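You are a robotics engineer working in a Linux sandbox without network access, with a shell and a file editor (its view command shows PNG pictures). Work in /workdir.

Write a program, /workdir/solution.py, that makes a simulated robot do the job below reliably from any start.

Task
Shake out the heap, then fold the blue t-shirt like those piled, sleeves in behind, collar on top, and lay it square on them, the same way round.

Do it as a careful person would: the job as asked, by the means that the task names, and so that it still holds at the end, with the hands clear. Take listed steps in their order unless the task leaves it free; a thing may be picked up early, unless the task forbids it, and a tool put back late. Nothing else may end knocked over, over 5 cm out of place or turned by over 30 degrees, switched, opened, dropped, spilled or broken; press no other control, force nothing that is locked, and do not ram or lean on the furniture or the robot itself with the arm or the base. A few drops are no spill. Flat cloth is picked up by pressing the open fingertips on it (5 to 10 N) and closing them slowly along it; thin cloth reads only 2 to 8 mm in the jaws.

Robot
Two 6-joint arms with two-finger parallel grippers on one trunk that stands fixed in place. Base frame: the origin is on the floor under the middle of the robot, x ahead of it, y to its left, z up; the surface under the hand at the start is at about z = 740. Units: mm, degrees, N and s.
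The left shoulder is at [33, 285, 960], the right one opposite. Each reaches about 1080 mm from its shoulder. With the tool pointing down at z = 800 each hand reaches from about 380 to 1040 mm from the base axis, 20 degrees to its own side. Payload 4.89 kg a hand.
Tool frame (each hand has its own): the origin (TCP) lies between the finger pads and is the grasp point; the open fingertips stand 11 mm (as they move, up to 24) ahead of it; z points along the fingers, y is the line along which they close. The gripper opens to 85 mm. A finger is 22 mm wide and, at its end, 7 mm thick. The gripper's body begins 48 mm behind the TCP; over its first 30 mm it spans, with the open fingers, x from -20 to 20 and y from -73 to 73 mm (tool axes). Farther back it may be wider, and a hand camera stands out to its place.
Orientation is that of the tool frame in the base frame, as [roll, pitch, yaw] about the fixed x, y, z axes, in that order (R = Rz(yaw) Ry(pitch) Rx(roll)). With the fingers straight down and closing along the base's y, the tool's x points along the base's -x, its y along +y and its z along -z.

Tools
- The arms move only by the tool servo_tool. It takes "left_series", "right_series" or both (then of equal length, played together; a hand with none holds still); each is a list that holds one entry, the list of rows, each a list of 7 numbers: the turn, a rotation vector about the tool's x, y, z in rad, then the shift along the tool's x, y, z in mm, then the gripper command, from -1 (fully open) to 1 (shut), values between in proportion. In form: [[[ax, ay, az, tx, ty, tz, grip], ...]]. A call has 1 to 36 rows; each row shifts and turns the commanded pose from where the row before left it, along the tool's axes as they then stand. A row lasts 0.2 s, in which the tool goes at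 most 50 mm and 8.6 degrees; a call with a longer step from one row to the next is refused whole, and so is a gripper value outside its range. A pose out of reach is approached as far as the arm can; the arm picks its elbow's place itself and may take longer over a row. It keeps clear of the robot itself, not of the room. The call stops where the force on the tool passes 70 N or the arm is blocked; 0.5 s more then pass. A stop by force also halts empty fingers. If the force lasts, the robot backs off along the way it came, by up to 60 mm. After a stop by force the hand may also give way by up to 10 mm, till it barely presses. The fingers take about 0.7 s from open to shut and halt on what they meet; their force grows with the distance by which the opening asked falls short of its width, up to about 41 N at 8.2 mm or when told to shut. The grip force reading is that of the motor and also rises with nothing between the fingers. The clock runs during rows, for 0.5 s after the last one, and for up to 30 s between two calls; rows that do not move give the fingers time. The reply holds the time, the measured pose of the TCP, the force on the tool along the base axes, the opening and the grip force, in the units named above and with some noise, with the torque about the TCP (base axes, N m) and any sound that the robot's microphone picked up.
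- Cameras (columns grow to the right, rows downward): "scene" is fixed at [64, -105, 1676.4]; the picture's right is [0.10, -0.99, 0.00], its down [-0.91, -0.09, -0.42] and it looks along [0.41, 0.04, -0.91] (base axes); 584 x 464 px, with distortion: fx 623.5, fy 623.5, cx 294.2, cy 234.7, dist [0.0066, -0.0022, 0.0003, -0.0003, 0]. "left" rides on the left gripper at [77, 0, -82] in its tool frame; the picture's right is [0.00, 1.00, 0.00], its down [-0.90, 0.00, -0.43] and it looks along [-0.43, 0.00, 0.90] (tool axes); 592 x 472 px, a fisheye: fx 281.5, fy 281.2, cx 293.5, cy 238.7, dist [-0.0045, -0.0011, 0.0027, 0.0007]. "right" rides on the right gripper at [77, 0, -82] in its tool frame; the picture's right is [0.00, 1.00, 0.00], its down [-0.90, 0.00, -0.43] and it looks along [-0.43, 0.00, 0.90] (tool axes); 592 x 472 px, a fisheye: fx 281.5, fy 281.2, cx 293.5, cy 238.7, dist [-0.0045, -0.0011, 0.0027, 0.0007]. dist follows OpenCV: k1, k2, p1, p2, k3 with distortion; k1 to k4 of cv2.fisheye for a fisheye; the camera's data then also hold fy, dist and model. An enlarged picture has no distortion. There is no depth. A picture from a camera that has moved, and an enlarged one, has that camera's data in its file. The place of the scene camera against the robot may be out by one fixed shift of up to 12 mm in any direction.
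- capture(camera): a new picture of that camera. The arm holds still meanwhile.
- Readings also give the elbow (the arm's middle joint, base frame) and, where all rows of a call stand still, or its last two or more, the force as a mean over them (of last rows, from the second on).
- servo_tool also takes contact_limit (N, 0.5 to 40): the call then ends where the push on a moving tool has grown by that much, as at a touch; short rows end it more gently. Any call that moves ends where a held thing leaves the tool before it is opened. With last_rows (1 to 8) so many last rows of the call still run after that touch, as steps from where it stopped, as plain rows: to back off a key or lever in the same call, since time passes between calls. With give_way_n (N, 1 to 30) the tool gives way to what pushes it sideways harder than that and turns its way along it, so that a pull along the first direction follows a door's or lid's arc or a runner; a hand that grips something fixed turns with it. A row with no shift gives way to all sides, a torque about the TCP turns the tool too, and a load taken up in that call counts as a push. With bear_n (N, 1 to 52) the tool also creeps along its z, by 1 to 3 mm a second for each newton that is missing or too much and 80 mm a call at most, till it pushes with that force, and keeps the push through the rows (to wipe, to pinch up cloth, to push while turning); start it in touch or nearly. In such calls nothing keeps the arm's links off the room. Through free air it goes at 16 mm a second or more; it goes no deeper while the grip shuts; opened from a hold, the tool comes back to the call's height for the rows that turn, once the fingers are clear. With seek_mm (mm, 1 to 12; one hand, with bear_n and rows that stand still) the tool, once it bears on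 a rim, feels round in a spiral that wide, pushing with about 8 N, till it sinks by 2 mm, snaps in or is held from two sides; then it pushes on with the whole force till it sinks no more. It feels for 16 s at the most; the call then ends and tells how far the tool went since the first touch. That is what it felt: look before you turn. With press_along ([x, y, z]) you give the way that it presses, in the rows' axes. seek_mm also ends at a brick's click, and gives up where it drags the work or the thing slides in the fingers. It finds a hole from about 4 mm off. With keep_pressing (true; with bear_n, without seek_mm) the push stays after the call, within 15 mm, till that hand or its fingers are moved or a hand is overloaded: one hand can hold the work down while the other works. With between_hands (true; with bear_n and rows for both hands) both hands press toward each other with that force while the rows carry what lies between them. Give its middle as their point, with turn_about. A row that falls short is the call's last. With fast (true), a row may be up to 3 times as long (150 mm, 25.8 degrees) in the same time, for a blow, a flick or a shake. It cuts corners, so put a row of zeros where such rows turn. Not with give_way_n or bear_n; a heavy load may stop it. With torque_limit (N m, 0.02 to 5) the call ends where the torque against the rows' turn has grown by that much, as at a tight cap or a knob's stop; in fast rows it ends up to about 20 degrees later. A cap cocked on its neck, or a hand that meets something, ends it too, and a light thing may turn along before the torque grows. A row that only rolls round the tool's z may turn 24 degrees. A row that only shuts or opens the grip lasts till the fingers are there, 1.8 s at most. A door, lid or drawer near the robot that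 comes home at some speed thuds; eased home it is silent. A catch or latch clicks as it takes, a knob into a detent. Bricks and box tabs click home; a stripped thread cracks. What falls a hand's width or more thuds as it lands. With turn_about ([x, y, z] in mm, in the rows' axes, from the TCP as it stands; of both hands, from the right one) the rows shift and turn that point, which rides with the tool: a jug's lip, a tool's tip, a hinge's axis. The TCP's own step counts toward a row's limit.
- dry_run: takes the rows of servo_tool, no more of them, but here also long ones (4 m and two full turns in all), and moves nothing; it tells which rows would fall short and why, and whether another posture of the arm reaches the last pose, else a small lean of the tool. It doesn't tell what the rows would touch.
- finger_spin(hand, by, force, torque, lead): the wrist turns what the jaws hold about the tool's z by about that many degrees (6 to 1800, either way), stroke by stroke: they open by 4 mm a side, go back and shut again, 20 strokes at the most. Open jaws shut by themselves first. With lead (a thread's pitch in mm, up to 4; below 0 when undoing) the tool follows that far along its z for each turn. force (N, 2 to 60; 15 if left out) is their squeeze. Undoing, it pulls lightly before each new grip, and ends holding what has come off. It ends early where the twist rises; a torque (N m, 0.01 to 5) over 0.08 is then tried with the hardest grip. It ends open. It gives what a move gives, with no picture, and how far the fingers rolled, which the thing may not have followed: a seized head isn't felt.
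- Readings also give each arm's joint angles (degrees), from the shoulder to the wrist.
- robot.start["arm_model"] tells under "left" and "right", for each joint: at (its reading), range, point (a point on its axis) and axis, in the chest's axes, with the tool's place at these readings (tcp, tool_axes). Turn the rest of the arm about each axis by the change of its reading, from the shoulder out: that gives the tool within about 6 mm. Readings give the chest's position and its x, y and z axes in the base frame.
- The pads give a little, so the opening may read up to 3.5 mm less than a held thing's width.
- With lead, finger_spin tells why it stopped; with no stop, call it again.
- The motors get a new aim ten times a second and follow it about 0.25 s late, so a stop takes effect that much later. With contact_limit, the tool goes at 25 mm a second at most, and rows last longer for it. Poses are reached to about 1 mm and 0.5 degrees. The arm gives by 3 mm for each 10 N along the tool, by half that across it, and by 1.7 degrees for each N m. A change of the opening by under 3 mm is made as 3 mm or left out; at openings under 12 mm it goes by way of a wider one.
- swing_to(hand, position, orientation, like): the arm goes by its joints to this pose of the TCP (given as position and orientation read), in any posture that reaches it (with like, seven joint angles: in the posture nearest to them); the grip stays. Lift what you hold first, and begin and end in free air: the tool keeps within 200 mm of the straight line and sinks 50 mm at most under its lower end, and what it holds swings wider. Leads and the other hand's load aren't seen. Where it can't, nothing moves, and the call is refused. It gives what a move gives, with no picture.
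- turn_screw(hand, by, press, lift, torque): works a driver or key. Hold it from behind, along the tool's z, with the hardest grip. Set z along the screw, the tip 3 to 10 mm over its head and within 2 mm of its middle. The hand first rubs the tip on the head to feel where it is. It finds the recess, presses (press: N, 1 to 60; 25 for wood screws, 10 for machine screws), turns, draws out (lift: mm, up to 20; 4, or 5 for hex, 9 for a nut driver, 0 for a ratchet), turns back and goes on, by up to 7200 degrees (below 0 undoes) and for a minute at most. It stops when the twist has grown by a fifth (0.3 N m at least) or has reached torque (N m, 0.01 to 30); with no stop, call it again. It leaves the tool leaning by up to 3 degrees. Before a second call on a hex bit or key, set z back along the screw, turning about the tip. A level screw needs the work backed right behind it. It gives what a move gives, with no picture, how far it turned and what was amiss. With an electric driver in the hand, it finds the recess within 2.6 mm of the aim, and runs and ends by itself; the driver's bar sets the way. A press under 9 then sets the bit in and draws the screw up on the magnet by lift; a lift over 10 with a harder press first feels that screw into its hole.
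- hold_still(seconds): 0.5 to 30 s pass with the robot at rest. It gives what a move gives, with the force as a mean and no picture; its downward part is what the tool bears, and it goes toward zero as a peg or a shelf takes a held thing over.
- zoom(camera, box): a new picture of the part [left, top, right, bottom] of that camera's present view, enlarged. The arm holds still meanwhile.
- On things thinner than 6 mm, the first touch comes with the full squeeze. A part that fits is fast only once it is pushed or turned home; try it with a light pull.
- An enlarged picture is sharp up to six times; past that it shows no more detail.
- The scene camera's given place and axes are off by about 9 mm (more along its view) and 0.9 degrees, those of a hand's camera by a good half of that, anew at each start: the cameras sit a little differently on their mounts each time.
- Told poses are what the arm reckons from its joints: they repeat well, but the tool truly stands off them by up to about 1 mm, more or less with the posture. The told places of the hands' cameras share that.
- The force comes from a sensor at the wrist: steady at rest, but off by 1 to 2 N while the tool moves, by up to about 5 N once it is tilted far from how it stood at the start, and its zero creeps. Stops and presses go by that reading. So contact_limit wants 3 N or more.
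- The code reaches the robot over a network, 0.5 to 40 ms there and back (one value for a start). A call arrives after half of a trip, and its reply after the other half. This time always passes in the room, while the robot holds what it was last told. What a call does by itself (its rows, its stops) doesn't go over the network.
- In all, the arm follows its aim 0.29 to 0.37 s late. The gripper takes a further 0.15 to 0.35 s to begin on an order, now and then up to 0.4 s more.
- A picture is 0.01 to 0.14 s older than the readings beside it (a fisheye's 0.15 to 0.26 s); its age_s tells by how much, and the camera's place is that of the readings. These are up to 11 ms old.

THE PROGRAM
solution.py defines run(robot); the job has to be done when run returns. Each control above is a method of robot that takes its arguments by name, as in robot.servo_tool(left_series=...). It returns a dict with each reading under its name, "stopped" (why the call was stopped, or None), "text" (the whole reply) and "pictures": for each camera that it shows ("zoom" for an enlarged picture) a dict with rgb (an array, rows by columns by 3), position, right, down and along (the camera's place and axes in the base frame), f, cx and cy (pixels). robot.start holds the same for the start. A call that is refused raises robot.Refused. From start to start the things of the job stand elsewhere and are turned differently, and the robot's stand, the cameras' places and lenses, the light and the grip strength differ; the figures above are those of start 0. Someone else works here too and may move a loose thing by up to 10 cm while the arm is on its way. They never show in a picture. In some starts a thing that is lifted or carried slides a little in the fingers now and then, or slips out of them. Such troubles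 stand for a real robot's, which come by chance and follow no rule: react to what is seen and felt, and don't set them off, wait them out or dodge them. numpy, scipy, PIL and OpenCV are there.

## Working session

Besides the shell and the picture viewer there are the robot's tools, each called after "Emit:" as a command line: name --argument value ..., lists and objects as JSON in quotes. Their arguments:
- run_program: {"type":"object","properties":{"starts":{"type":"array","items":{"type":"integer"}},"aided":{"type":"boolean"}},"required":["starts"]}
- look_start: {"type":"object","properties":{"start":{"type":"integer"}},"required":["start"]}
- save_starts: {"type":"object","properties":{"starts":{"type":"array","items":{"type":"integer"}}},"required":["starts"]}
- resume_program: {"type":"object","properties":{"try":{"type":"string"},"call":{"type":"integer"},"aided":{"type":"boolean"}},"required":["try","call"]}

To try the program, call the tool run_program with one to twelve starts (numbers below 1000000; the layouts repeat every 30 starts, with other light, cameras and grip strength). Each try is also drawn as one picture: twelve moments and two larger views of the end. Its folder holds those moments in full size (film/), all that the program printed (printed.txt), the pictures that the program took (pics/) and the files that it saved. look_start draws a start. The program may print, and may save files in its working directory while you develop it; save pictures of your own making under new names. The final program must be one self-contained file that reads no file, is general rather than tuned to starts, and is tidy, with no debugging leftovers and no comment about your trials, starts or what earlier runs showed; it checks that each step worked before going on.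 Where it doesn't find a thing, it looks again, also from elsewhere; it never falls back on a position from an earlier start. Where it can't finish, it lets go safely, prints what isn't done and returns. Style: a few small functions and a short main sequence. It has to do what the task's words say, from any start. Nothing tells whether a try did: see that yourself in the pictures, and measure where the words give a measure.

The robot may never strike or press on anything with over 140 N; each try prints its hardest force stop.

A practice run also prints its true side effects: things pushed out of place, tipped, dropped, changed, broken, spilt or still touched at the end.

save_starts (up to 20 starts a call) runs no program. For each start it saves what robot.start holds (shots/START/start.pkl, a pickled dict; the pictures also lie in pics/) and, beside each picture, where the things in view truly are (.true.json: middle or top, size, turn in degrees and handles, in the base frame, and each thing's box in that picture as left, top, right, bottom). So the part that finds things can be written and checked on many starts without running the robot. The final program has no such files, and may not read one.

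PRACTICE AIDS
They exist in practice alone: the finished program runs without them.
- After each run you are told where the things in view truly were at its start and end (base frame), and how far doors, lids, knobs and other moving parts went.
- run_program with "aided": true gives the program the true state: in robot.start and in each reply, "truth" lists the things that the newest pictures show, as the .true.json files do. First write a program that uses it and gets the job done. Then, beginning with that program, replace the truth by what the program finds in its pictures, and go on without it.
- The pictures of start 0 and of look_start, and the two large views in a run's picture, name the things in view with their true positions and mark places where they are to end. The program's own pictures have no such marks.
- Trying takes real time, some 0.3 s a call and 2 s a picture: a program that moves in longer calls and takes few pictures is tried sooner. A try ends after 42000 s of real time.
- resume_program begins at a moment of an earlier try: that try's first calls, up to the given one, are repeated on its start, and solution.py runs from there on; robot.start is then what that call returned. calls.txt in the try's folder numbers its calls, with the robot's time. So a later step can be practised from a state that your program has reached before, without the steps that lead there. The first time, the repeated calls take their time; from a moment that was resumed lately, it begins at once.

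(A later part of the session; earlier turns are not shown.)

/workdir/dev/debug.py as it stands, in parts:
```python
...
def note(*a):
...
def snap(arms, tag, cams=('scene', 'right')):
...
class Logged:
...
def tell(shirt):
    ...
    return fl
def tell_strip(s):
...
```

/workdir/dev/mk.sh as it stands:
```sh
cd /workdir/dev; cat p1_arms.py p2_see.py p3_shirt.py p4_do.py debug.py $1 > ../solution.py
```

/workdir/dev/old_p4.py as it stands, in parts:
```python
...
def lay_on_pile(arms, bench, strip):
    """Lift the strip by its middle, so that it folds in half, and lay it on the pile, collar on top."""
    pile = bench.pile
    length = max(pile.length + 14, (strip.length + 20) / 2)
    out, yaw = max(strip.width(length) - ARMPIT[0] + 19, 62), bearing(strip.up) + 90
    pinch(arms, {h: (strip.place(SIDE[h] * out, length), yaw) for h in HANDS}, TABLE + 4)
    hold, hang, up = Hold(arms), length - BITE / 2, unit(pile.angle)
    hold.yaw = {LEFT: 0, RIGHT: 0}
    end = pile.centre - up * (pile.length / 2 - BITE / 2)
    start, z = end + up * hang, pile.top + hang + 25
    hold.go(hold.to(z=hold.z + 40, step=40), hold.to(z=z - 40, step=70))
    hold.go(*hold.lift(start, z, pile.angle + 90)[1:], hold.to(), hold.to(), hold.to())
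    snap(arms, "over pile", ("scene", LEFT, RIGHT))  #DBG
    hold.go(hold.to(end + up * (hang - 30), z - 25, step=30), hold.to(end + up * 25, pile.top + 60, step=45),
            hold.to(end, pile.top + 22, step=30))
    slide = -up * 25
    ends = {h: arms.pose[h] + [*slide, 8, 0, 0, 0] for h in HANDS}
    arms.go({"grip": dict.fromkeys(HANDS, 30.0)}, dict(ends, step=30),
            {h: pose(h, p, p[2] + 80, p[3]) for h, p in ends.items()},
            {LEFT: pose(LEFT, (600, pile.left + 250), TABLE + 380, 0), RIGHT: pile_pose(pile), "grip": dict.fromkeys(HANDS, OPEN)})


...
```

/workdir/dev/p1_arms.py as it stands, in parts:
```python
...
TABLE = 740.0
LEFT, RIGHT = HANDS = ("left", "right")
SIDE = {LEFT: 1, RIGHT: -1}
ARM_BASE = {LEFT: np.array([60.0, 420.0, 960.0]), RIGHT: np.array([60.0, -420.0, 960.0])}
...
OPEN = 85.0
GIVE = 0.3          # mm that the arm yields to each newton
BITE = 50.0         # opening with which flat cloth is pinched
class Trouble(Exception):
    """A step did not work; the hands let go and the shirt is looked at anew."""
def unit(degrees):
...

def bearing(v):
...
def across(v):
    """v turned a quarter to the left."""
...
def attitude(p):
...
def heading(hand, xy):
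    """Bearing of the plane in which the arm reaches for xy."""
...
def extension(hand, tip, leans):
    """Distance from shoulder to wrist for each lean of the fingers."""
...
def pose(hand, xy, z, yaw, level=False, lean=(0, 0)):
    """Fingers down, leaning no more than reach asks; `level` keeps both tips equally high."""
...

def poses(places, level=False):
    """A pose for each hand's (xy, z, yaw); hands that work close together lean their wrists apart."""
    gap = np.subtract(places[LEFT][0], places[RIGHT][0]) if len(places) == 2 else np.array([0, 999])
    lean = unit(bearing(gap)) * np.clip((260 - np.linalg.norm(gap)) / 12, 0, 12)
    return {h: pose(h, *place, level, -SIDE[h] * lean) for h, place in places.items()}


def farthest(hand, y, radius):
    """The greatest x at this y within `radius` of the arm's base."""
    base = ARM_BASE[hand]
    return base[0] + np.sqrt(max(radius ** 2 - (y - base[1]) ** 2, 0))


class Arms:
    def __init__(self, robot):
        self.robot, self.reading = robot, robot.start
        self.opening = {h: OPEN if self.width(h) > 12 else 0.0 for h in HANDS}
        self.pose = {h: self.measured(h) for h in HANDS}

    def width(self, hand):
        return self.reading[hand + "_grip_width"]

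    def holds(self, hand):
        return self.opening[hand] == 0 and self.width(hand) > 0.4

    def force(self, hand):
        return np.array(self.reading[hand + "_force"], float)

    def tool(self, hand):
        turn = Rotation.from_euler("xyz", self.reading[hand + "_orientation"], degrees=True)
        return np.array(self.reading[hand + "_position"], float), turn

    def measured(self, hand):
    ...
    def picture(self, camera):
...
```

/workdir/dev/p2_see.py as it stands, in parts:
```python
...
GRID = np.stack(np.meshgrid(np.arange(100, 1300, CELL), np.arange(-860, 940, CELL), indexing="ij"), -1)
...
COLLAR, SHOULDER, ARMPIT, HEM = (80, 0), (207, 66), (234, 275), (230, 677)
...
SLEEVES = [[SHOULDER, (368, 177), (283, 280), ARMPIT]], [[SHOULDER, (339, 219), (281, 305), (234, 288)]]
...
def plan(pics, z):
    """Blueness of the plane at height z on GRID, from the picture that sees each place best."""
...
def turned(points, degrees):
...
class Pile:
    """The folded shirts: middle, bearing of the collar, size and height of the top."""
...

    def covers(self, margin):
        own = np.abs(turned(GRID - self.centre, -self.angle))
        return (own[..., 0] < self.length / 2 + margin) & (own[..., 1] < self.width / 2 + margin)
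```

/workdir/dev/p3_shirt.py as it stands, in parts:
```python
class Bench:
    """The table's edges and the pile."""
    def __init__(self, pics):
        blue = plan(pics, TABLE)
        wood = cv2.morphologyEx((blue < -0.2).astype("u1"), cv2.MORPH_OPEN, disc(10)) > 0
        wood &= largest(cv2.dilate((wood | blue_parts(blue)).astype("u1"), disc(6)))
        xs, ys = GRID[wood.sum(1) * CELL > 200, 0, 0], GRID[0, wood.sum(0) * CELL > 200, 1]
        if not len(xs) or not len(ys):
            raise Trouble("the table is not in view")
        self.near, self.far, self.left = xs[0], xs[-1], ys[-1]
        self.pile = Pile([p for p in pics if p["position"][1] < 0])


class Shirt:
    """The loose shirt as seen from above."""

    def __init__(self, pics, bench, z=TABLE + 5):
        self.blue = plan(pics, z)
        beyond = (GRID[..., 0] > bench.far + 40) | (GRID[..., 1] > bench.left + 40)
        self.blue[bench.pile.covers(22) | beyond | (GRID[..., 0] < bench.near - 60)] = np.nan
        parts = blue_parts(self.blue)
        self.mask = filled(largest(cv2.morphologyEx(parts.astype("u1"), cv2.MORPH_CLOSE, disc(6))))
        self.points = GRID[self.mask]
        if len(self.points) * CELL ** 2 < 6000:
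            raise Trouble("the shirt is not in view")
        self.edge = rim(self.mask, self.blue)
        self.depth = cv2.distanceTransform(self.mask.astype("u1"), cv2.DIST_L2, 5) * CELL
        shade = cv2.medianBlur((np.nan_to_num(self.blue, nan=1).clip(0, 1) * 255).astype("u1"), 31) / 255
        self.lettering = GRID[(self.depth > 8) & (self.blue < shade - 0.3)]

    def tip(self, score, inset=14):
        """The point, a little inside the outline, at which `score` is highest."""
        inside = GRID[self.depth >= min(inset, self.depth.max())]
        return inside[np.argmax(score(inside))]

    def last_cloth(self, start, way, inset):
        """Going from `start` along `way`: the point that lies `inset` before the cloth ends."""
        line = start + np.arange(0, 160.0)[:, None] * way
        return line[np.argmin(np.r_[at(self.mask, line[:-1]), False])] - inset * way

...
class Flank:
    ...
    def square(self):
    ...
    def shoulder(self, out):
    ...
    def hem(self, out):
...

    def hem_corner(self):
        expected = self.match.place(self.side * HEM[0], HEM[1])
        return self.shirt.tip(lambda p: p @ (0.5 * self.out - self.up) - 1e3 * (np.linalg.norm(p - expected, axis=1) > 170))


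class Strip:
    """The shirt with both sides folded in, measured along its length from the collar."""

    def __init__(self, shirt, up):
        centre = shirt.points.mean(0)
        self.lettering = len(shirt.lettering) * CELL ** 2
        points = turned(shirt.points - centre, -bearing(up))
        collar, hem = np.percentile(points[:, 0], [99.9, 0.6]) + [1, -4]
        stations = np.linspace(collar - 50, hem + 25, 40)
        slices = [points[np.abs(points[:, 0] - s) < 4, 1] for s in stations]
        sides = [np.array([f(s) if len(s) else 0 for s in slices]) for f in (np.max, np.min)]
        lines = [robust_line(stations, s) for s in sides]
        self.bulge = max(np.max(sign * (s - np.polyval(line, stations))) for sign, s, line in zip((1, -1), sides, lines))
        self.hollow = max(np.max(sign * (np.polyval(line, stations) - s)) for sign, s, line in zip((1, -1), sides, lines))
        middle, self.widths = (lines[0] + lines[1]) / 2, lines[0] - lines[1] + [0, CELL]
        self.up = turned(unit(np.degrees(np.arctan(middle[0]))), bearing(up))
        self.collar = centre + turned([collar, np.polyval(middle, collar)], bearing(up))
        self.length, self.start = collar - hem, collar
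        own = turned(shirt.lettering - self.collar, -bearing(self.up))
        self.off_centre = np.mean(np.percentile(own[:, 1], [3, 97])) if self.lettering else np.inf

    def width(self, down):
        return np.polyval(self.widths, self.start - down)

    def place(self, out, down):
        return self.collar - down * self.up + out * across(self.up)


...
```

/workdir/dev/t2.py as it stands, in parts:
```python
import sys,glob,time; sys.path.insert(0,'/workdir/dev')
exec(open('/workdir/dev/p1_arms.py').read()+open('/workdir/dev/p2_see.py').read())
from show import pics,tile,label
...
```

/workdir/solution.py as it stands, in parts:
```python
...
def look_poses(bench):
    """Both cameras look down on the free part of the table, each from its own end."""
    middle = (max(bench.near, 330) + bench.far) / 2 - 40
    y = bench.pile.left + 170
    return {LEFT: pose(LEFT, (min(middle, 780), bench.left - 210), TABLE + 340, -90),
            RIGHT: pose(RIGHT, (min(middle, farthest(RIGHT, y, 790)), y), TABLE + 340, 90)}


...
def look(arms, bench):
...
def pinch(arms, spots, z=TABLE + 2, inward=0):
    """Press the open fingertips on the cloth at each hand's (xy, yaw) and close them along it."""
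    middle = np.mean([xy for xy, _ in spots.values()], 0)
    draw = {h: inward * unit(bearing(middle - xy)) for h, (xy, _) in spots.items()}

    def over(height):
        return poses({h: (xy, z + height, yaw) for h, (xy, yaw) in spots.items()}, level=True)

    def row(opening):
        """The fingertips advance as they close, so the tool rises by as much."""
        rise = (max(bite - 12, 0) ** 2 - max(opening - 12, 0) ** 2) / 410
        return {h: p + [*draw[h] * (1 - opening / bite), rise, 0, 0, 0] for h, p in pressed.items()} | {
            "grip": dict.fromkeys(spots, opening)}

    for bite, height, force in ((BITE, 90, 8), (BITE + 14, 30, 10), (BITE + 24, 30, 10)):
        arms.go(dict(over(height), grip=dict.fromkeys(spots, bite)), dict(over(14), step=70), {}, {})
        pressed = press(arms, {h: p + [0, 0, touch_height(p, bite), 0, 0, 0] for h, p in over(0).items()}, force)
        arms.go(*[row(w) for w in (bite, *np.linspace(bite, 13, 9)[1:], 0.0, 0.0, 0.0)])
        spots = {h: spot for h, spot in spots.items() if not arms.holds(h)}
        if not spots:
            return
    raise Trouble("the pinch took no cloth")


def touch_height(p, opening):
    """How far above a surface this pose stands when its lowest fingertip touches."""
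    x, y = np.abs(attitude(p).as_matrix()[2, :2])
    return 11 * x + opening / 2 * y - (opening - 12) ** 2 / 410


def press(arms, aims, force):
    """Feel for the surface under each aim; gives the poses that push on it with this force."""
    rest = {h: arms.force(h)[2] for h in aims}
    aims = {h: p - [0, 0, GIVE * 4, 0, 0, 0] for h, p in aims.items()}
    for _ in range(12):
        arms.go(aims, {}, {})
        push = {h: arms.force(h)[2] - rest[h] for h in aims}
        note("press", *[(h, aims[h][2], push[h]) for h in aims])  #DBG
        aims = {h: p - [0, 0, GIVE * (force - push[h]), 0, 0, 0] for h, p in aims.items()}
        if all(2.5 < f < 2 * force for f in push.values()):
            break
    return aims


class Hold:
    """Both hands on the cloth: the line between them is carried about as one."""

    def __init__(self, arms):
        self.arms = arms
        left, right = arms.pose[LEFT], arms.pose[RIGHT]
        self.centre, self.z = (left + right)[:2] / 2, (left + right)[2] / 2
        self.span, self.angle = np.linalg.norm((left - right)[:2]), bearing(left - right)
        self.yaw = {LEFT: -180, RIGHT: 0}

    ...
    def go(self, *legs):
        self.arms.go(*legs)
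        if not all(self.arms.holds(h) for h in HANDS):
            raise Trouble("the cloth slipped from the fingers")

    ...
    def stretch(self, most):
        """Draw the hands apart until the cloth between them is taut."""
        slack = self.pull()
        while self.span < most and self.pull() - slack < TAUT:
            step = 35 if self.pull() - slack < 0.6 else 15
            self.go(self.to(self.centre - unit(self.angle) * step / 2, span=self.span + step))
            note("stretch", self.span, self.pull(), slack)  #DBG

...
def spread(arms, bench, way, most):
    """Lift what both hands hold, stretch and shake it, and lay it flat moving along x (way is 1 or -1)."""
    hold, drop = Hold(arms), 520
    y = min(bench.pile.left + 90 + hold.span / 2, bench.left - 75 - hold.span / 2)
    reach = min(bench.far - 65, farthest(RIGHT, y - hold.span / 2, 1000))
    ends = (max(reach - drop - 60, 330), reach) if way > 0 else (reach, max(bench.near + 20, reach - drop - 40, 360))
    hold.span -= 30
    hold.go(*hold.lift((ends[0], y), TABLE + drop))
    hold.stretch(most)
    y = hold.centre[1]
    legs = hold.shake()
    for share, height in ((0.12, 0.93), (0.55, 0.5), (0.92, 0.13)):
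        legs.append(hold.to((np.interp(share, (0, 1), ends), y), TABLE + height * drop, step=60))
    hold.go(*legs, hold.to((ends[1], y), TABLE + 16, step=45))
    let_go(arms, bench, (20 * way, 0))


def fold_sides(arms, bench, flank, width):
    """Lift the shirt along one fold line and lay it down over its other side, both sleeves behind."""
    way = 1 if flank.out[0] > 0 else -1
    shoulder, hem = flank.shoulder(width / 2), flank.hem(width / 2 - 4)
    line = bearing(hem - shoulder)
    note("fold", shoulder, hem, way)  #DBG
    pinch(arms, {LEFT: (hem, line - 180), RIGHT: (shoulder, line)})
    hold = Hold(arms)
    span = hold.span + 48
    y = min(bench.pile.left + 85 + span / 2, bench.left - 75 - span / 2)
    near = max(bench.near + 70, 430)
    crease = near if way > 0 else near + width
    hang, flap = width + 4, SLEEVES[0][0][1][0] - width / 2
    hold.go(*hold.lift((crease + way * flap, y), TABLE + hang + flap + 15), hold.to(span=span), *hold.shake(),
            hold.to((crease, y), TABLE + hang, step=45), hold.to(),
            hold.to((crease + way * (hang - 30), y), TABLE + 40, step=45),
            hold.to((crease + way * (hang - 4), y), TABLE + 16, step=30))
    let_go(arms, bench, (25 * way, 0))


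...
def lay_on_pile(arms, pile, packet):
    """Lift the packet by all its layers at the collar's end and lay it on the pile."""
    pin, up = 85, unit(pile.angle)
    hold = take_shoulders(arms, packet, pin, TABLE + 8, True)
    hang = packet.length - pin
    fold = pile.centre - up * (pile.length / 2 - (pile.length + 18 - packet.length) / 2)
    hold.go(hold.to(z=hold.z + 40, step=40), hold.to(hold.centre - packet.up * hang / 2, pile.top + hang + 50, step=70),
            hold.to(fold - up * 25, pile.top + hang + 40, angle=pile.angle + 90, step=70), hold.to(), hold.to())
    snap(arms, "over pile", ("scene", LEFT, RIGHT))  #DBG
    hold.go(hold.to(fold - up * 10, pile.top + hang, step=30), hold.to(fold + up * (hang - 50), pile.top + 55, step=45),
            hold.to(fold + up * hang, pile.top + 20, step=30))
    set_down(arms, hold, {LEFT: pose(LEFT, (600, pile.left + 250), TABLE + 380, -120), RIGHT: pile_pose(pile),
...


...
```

```bash
cd /workdir; cp dev/p4_do.py dev/old_p4b.py; python3 - <<'E'
p='dev/p1_arms.py'; s=open(p).read()
a=s.index('def poses('); b=s.index('def farthest')
s=s[:a]+'''def level_yaw(hand, xy, yaw):
    """The yaw nearest to this one at which the hand reaches xy with both fingertips on the table."""
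    for share in np.linspace(0, 1, 7):
        nearer = yaw + share * ((heading(hand, xy) - yaw + 90) % 180 - 90)
        p = pose(hand, xy, TABLE + 30, nearer, level=True)
        if extension(hand, p[:3], p[None, 4:])[0] < 788:
            break
    return nearer


def radius(hand, xy):
    return np.linalg.norm(xy - ARM_BASE[hand][:2], axis=-1)


'''+s[b:]
s=s.replace('''        self.pose = {h: self.measured(h) for h in HANDS}

    def width''','''        self.pose = {h: self.measured(h) for h in HANDS}
        self.left_edge = np.inf

    def poses(self, places, level=False):
        """A pose for each hand's (xy, z, yaw). Wrists lean away from each other and from the table's end."""
        gap = np.subtract(places[LEFT][0], places[RIGHT][0]) if len(places) == 2 else np.array([0, 999])
        apart = unit(bearing(gap)) * np.clip((260 - np.linalg.norm(gap)) / 12, 0, 12)
        result = {}
        for h, (xy, z, yaw) in places.items():
            lean = -SIDE[h] * apart + [0, np.clip((xy[1] - self.left_edge + 90) / 4.5, 0, 16)]
            result[h] = pose(h, xy, z, yaw, level, unit(yaw) * (lean @ unit(yaw)) if level else lean)
        return result

    def width''',1)
open(p,'w').write(s)

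p='dev/p3_shirt.py'; s=open(p).read()
s=s.replace('''        self.pile = Pile([p for p in pics if p["position"][1] < 0])
''','''        self.pile = Pile([p for p in pics if p["position"][1] < 0])

    def workable(self, points):
        """Whether the fingers can come down on the table at these points."""
        x, y = points[..., 0], points[..., 1]
        return ((x > max(self.near + 22, 345)) & (x < self.far - 50) & (y < self.left - 25)
                & ~self.pile.covers(points, 42))
''')
s=s.replace("bench.pile.covers(22)","bench.pile.covers(GRID, 22)")
s=s.replace('''        self.blue = plan(pics, z)
''','''        self.bench, self.blue = bench, plan(pics, z)
''')
a=s.index('    def tip('); b=s.index('    def last_cloth')
s=s[:a]+'''    def tip(self, hand, score):
        """The point in reach, a little inside the outline, at which `score` is highest."""
        inside = GRID[self.depth >= 16]
        inside = inside[self.bench.workable(inside) & (radius(hand, inside) < 1000)]
        if not len(inside):
            raise Trouble("the shirt lies out of reach")
        return inside[np.argmax(score(inside))]

    def axis(self):
        """The direction, to the left, of the outline's longest chord, and its length."""
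        hull = cv2.convexHull(self.points.astype("f4"))[:, 0]
        chords = (hull[:, None] - hull).reshape(-1, 2)
        chord = chords[np.argmax(np.linalg.norm(chords, axis=1))]
        return unit((bearing(chord) + 20) % 180 - 20), np.linalg.norm(chord)

'''+s[b:]
a=s.index('    def hem_corner'); b=s.index('class Strip')
s=s[:a]+'''    def hem_corner(self, hand):
        """The corner between side seam and hem, if there is one near its due place."""
        expected = self.match.place(self.side * HEM[0], HEM[1])
        corner = self.shirt.tip(hand, lambda p: p @ (0.5 * self.out - self.up)
                                - 1e4 * (np.linalg.norm(p - expected, axis=1) > 170))
        return corner if np.linalg.norm(corner - expected) <= 170 else None

    def hands(self):
        """The hands for the shoulder and for the hem."""
        return (LEFT, RIGHT) if self.up @ unit(75) > 0 else (RIGHT, LEFT)


'''+s[b:]
open(p,'w').write(s)
p='dev/p2_see.py'; s=open(p).read()
s=s.replace('''def covers(self, margin):
        own = np.abs(turned(GRID - self.centre''','''def covers(self, points, margin):
        own = np.abs(turned(points - self.centre''')
open(p,'w').write(s)
E
cat > dev/p4_do.py <<'E'


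# ---------------------------------------------------------------- handling

def look_poses(bench):
    """Both cameras look down on the free part of the table, each from its own end."""
    middle = (max(bench.near, 330) + bench.far) / 2 - 40
    y = bench.pile.left + 170
    return {LEFT: pose(LEFT, (min(middle, 780), bench.left - 210), TABLE + 340, -90),
            RIGHT: pose(RIGHT, (min(middle, farthest(RIGHT, y, 790)), y), TABLE + 340, 90),
            "grip": dict.fromkeys(HANDS, OPEN)}


def pile_pose(pile):
    return pose(RIGHT, pile.centre - [10, 0], TABLE + 380, 0)


def survey(arms):
    arms.go({h: pose(h, (540, 260 * SIDE[h]), TABLE + 460, 0) for h in HANDS} | {"grip": dict.fromkeys(HANDS, OPEN)})
    bench = Bench([arms.picture(h) for h in HANDS])
    arms.left_edge = bench.left
    arms.go(look_poses(bench))
    return bench


def let_go(arms, hands, slide, *after):
    """Open a little, slide off the cloth and rise."""
    ends = {h: arms.pose[h] + [*slide, 6, 0, 0, 0] for h in hands}
    arms.go({"grip": dict.fromkeys(hands, 30.0)}, dict(ends, step=30),
            arms.poses({h: (p[:2], p[2] + 75, p[3]) for h, p in ends.items()}), *after)


def touch_height(p, opening):
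    """How far above a surface this pose stands when its lowest fingertip touches."""
    x, y = np.abs(attitude(p).as_matrix()[2, :2])
    return 11 * x + opening / 2 * y - tips_back(opening)


def tips_back(opening):
    """How far the fingertips have drawn back at this opening."""
    return max(opening - 12, 0) ** 2 / 410


def press(arms, aims, force):
    """Feel for the surface under each aim; gives the poses that push on it with this force."""
    rest = {h: arms.force(h)[2] for h in aims}
    aims = {h: p - [0, 0, GIVE * 6, 0, 0, 0] for h, p in aims.items()}
    for _ in range(10):
        arms.go(aims, {}, {})
        push = {h: arms.force(h)[2] - rest[h] for h in aims}
        note("press", *[f"{h} {aims[h][2]:.1f} {push[h]:.1f}" for h in aims])  #DBG
        aims = {h: p - [0, 0, GIVE * (force - push[h]), 0, 0, 0] for h, p in aims.items()}
        if all(2.5 < f < 2 * force for f in push.values()):
            break
    return aims


def pinch(arms, spots, z=TABLE + 2, meanwhile=()):
    """Press the open fingertips on the cloth at each hand's (xy, yaw) and close them along it."""
    spots = {h: (xy, level_yaw(h, xy, yaw)) for h, (xy, yaw) in spots.items()}

    def over(height):
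        return arms.poses({h: (xy, z + height, yaw) for h, (xy, yaw) in spots.items()}, level=height < 60)

    def closing(row, opening):
        """The tool rises as the fingertips advance, and creeps sideways so that the rows keep their pace."""
        rise = tips_back(bite) - tips_back(opening)
        return {h: p + [*unit(p[3] + 90) * 1.7 * row, rise, 0, 0, 0] for h, p in pressed.items()} | {
            "grip": dict.fromkeys(spots, opening)}

    for bite, height, force in ((BITE, 100, 8), (BITE + 14, 30, 10), (BITE + 24, 30, 10)):
        arms.go(dict(over(height), grip=dict.fromkeys(spots, bite), **dict(meanwhile)), dict(over(14), step=70), {})
        pressed = press(arms, {h: p + [0, 0, touch_height(p, bite), 0, 0, 0] for h, p in over(0).items()}, force)
        arms.go(*[closing(k, w) for k, w in enumerate([*np.linspace(bite, 13, 8), 0.0])], {})
        spots = {h: spot for h, spot in spots.items() if not arms.holds(h)}
        if not spots:
            return
    raise Trouble("the pinch took no cloth")


def pinch_pair(arms, points, z=TABLE + 2):
    """Pinch with both hands so that both ridges run along the line between them."""
    line = (bearing(points[LEFT] - points[RIGHT]) + 90) % 360 - 90
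    at_edge = points[LEFT][1] > arms.left_edge - 100 and abs(line - 90) > 25
    pinch(arms, {LEFT: (points[LEFT], -90 if at_edge else line - 180), RIGHT: (points[RIGHT], line)}, z)
    return Hold(arms, {LEFT: -180, RIGHT: 0})


class Hold:
    """Both hands on the cloth: the line between them is carried about as one."""

    def __init__(self, arms, yaw):
        self.arms, self.yaw = arms, yaw
        left, right = arms.pose[LEFT], arms.pose[RIGHT]
        self.centre, self.z = (left + right)[:2] / 2, (left + right)[2] / 2
        self.span, self.angle = np.linalg.norm((left - right)[:2]), (bearing(left - right) + 90) % 360 - 90

    def to(self, centre=None, z=None, step=90, **changes):
        """A leg to a new place."""
        vars(self).update(changes)
        self.centre = self.centre if centre is None else np.asarray(centre, float)
        self.z = self.z if z is None else z
        half = unit(self.angle) * self.span / 2
        places = {h: (self.centre + SIDE[h] * half, self.z, self.angle + self.yaw[h]) for h in HANDS}
        return dict(self.arms.poses(places), step=step)

    def go(self, *legs):
        self.arms.go(*legs)
        if not all(self.arms.holds(h) for h in HANDS):
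            raise Trouble("the cloth slipped from the fingers")

    def lift(self, centre, z, angle=90):
        start, turn = np.r_[self.centre, self.z + 50], angle - self.angle
        legs = [self.to(z=self.z + 50)]
        for share in (0.33, 0.67, 1):
            place = start + (np.r_[centre, z] - start) * [share, share, min(1, 1.25 * share)]
            legs.append(self.to(place[:2], place[2], angle=angle - turn * (1 - share)))
        return legs

    def pull(self):
        return (self.arms.force(RIGHT) - self.arms.force(LEFT))[:2] @ unit(self.angle) / 2

    def stretch(self, most):
        """Draw the hands apart until the cloth between them is taut."""
        slack = self.pull()
        while self.span < most and self.pull() - slack < TAUT:
            step = 35 if self.pull() - slack < 0.6 else 15
            self.go(self.to(self.centre - unit(self.angle) * step / 2, span=self.span + step))
            note("stretch", self.span, self.pull(), slack)  #DBG

    def shake(self):
        z = self.z
        return [self.to(z=z + rise, step=130) for rise in (110, 0, 110, 0)]


def berth(bench, span, beyond):
    """The y of a hold's middle and its span, so that it fits between the pile and the table's end.

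    `beyond` is how far the cloth reaches past each hand."""
    first, last = bench.pile.left + max(beyond[RIGHT] + 15, 52), bench.left - max(beyond[LEFT] + 8, 30)
    span = min(span, last - first)
    return first + min((last - first - span) / 2, 25) + span / 2, span


def trail(arms, bench):
    """Shake what the left hand holds and draw it out across the table, so that its lowest tip lies free."""
    start = np.array([max(bench.near + 170, 450), bench.pile.left + 170, TABLE + 800])
    end = np.array([min(bench.far - 110, 930), bench.left - 120, TABLE + 18])
    way, held = bearing(end - start), arms.pose[LEFT]
    yaw = way - 180 * (abs(held[3] - way) > 90)

    def through(a, b, shares, yaws):
        return [{LEFT: pose(LEFT, p[:2], p[2], np.interp(s, (0, 1), yaws))} for s in shares for p in [a + (b - a) * s]]

    rise = through(held[:3] + [0, 0, 60], start, (0, 0.35, 0.7, 1), (held[3], yaw))
    shake = [{LEFT: rise[-1][LEFT] - [0, 0, drop, 0, 0, 0], "step": 130} for drop in (260, 0, 260, 0, 0, 0)]
    arms.go(*rise, *shake)
    note("hang", arms.width(LEFT))  #DBG
    if not arms.holds(LEFT):
        raise Trouble("the cloth slipped from the fingers")
    arms.go(*through(start, end, (0.3, 0.6, 0.9, 1), (yaw, yaw)))
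    let_go(arms, [LEFT], 15 * unit(way), look_poses(bench))


def shake_heap(arms, bench, shirt):
    """Take the top of the heap in the left hand and shake it out."""
    xy, aside = shirt.points.mean(0), {RIGHT: pile_pose(bench.pile) - [0, 60, 0, 0, 0, 0]}
    yaw = heading(LEFT, xy)
    for height in (84, 50):
        arms.go({LEFT: pose(LEFT, xy, TABLE + height + 100, yaw), "grip": {LEFT: 58.0}} | aside,
                {LEFT: pose(LEFT, xy, TABLE + height, yaw), "step": 50}, {"grip": {LEFT: 0.0}})
        if arms.holds(LEFT):
            break
    else:
        pinch(arms, {LEFT: (xy, yaw)}, TABLE + 10)
    trail(arms, bench)


def shake_by_tip(arms, bench, shirt, way):
    """Take the tip that lies farthest along `way` in the left hand and shake the shirt out by it."""
    xy = shirt.tip(LEFT, lambda p: p @ way)
    yaw = -90 if xy[1] > bench.left - 100 else (bearing(xy - shirt.points.mean(0)) + 120) % 180 - 120
    note("tip", xy, yaw)  #DBG
    pinch(arms, {LEFT: (xy, yaw)}, meanwhile={RIGHT: pile_pose(bench.pile) - [0, 60, 0, 0, 0, 0]})
    trail(arms, bench)


def spread(arms, bench, hold, way, beyond):
    """Lift what both hands hold, stretch and shake it, and lay it flat moving along x (way is 1 or -1)."""
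    drop = 530
    y, hold.span = berth(bench, hold.span - 30, beyond)
    reach = min(bench.far - 65, farthest(RIGHT, bench.pile.left + 85, 990))
    ends = (max(reach - drop - 50, 360), reach) if way > 0 else (reach, max(bench.near + 20, reach - drop - 30, 360))
    hold.go(*hold.lift((ends[0], y), TABLE + drop))
    hold.stretch(780)
    taut, at = hold.span, hold.centre
    y, span = berth(bench, taut, beyond)
    legs = [hold.to(at + [0, 45], span=taut - 90), *hold.shake(), hold.to(at, span=taut), *hold.shake()[:2],
            hold.to((ends[0], y), span=span), hold.to()]
    for share, height in ((0.12, 0.92), (0.55, 0.5), (0.92, 0.13)):
        legs.append(hold.to((np.interp(share, (0, 1), ends), y), TABLE + height * drop, step=65))
    hold.go(*legs, hold.to((ends[1], y), TABLE + 16, step=45))
    let_go(arms, HANDS, (20 * way, 0), look_poses(bench))


def spread_by_ends(arms, bench, shirt, way=1):
    axis = shirt.axis()[0]
    ends = {h: shirt.tip(h, lambda p: SIDE[h] * p @ axis) for h in HANDS}
    note("ends", ends)  #DBG
    spread(arms, bench, pinch_pair(arms, ends), way, dict.fromkeys(HANDS, 20))


def lay_direction(flank, hold):
    """The way along x in which a shirt held by this side is laid without turning it over."""
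    return 1 if flank.out @ unit(hold.angle - 90) > 0 else -1


def flank_points(flank):
    """Where to take a side by shoulder and hem corner, or None if either is out of reach."""
    upper, lower = flank.hands()
    points = {upper: flank.shoulder(140), lower: flank.hem_corner(lower)}
    if all(p is not None and flank.shirt.bench.workable(p) and radius(h, p) < 1005 for h, p in points.items()):
        return points


def spread_by_flank(arms, bench, flank):
    """Spread the shirt by one side, so that the other comes to lie flat and face up."""
    upper, lower = flank.hands()
    note("flank points", flank_points(flank))  #DBG
    hold = pinch_pair(arms, flank_points(flank))
    way = lay_direction(flank, hold) * (1 if flank.lettering > 500 else -1)
    spread(arms, bench, hold, way, {upper: 55, lower: 12})


def fold_sides(arms, bench, flank, width):
    """Lift the shirt along one fold line and lay it down over its other side, both sleeves behind."""
    upper, lower = flank.hands()
    points = {upper: flank.shoulder(width / 2), lower: flank.hem(width / 2 - 2)}
    note("fold", points)  #DBG
    hold = pinch_pair(arms, points)
    way, taut = lay_direction(flank, hold), hold.span + 48
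    y, span = berth(bench, taut, {upper: 45, lower: 5})
    near = max(bench.near + 40, 400)
    crease = near if way > 0 else near + width + 30
    hang, flap = width + 2, SLEEVES[0][0][1][0] - width / 2
    hold.go(*hold.lift((crease + way * flap, y), TABLE + hang + flap + 15), hold.to(span=max(span, taut - 15)),
            *hold.shake(), hold.to(), hold.to(), hold.to((crease, y), TABLE + hang, step=45), hold.to(),
            hold.to((crease + way * (hang - 30), y), TABLE + 40, step=45),
            hold.to((crease + way * (hang - 4), y), TABLE + 16, step=30))
    let_go(arms, HANDS, (25 * way, 0), look_poses(bench))
    return unit(90 * SIDE[upper])


def lay_on_pile(arms, bench, strip):
    """Lift the strip by its middle, so that it folds in half, and lay it on the pile, collar on top."""
    arms.go({RIGHT: pile_pose(bench.pile)})
    pile = bench.pile = Pile([arms.picture(RIGHT)])
    length, mirrored = pile.length + 19, strip.up[1] > 0
    down = length + strip.length - max(strip.length, 672)
    outs = np.arange(strip.width(down) / 2 - PIN, 55, -5)
    out = next((o for o in outs if radius(RIGHT, strip.place(-o, down)) < 950), outs[-1])
    points = {LEFT: strip.place(outs[0], down), RIGHT: strip.place(-out, down)}
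    note("pile", pile.centre, pile.angle, pile.length, pile.width, "pins", points)  #DBG
    pinch(arms, {h: (p, bearing(strip.up) + 90 - 180 * mirrored) for h, p in points.items()}, TABLE + 3)
    hold, hang, up = Hold(arms, dict.fromkeys(HANDS, -180 * mirrored)), length - BITE / 2, unit(pile.angle)
    end = pile.centre - up * (pile.length / 2 - BITE / 2) + across(up) * (outs[0] - out) / 2
    start, z = end + up * hang, pile.top + hang + 25
    hold.go(hold.to(z=hold.z + 40, step=40, span=hold.span + 8), hold.to(z=z - 40, step=70),
            *hold.lift(start, z, pile.angle + 90)[1:], hold.to(), hold.to(), hold.to())
    snap(arms, "over pile", HANDS)  #DBG
    hold.go(hold.to(end + up * (hang - 30), z - 25, step=30), hold.to(end + up * 25, pile.top + 60, step=45),
            hold.to(end, pile.top + 22, step=30))
    let_go(arms, HANDS, -up * 25, look_poses(bench) | {RIGHT: pile_pose(pile)})


def put_down(arms, bench):
    """After trouble: lay down whatever is still held, over the free part of the table, and go back to look."""
    held = [h for h in HANDS if arms.holds(h) and arms.pose[h][2] > TABLE + 40]
    free = [h for h in HANDS if h not in held]
    if free:
        arms.go({"grip": dict.fromkeys(free, 40.0)},
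                arms.poses({h: (p[:2], max(p[2], TABLE + 150), p[3]) for h in free for p in [arms.pose[h]]}))
    if held == [LEFT]:
        arms.go({RIGHT: pile_pose(bench.pile) - [0, 60, 0, 0, 0, 0]})
        return trail(arms, bench)
    if held:
        y = bench.pile.left + 130
        apart = np.linalg.norm((arms.pose[LEFT] - arms.pose[RIGHT])[:2]) if LEFT in held else np.inf
        ys = {RIGHT: y, LEFT: min(y + apart, bench.left - 100)}
        x = max(bench.near + 150, 450)
        arms.go(arms.poses({h: ((x, ys[h]), TABLE + 480, -90 * SIDE[h]) for h in HANDS}),
                arms.poses({h: ((min(x + 330, 880), ys[h]), TABLE + 20, -90 * SIDE[h]) for h in held}))
        return let_go(arms, held, (15, 0), look_poses(bench))
    arms.go(look_poses(bench))


TAUT = 1.5
PIN = 18
E
cat > dev/e7.py <<'E'


def advance(arms, bench, done):
    shirt = Shirt([arms.picture(h) for h in HANDS], bench)
    axis, extent = shirt.axis()
    note("=== look", done, "extent", extent, bearing(axis), "area", len(shirt.points) * 4)
    last = done[-1] if done else None
    if last == "sides":
        strip = Strip(shirt, arms.collar); tell_strip(strip)
        if 640 < strip.length < 720 and strip.bulge < 30 and abs(strip.width(360) - 266) < 35:
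            lay_on_pile(arms, bench, strip)
            snap(arms, "end", HANDS)
            return "pile"
        edge = {h: shirt.tip(h, lambda p: p @ [-1, SIDE[h]]) for h in HANDS}
        upper = LEFT if arms.collar[1] > 0 else RIGHT
        spread(arms, bench, pinch_pair(arms, edge), -1, {h: 45 if h == upper else 5 for h in HANDS})
        return "flank"
    if extent < 340:
        shake_heap(arms, bench, shirt)
        return "heap"
    flanks = tell(shirt)
    for f in flanks:
        if f.score > 0.78 and f.square() and f.lettering > 1500 and abs(f.up[1]) > 0.8:
            arms.collar = fold_sides(arms, bench, f, bench.pile.width - 14)
            return "sides"
    for f in flanks:
        if f.score > 0.66 and done[-3:] != ["flank"] * 3 and flank_points(f):
            spread_by_flank(arms, bench, f)
            return "flank"
    if last == "tip" and (extent > 520 or done[-2:] == ["tip"] * 2):
        spread_by_ends(arms, bench, shirt)
        return "ends"
    shake_by_tip(arms, bench, shirt, -axis if last in ("heap", "tip", "trouble") else across(axis) if done.count("ends") % 2 else axis)
    return "tip"


def run(robot):
    arms = Arms(Logged(robot)); t0 = time.time()
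    bench = survey(arms); note(bench.near, bench.far, bench.left, bench.pile.centre, bench.pile.angle, bench.pile.left)
    done = []
    while "pile" not in done and len(done) < 14:
        if time.time() - t0 > LIMIT + (1500 if done[-1:] == ["sides"] else 0):
            snap(arms, "timeout", HANDS); break
        try:
            done.append(advance(arms, bench, done))
        except Trouble as why:
            note("TROUBLE", why); done.append("trouble")
            snap(arms, "trouble", ("scene",))
            put_down(arms, bench)
    note("finished", done, time.time() - t0); print(done)
LIMIT = 7200
E
sh dev/mk.sh e7.py; python3 -c "import solution"
```

```text
(no output)
```

```bash
cd /workdir; ls dev; wc -l dev/p1_arms.py dev/p2_see.py dev/p3_shirt.py dev/p4_do.py dev/e7.py dev/debug.py; cat dev/mk.sh; nproc
```

```text
debug.py
e1.py
e2.py
e3.py
e4.py
e5.py
e6.py
e7.py
fv.py
geo.py
kin.py
lay.py
layouts.py
lib0.py
lib1.py
m2.py
m3.py
m4.py
m5.py
mk.sh
mock.py
mont.py
mont2.py
old_p4.py
old_p4b.py
p1_arms.py
p2_see.py
p3_shirt.py
p4_do.py
show.py
t1.py
t2.py
t3.py
t4.py
t5.py
tv.py
v.py
  179 dev/p1_arms.py
  174 dev/p2_see.py
  143 dev/p3_shirt.py
  298 dev/p4_do.py
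   51 dev/e7.py
   34 dev/debug.py
  879 total
cd /workdir/dev; cat p1_arms.py p2_see.py p3_shirt.py p4_do.py debug.py $1 > ../solution.py
2
```

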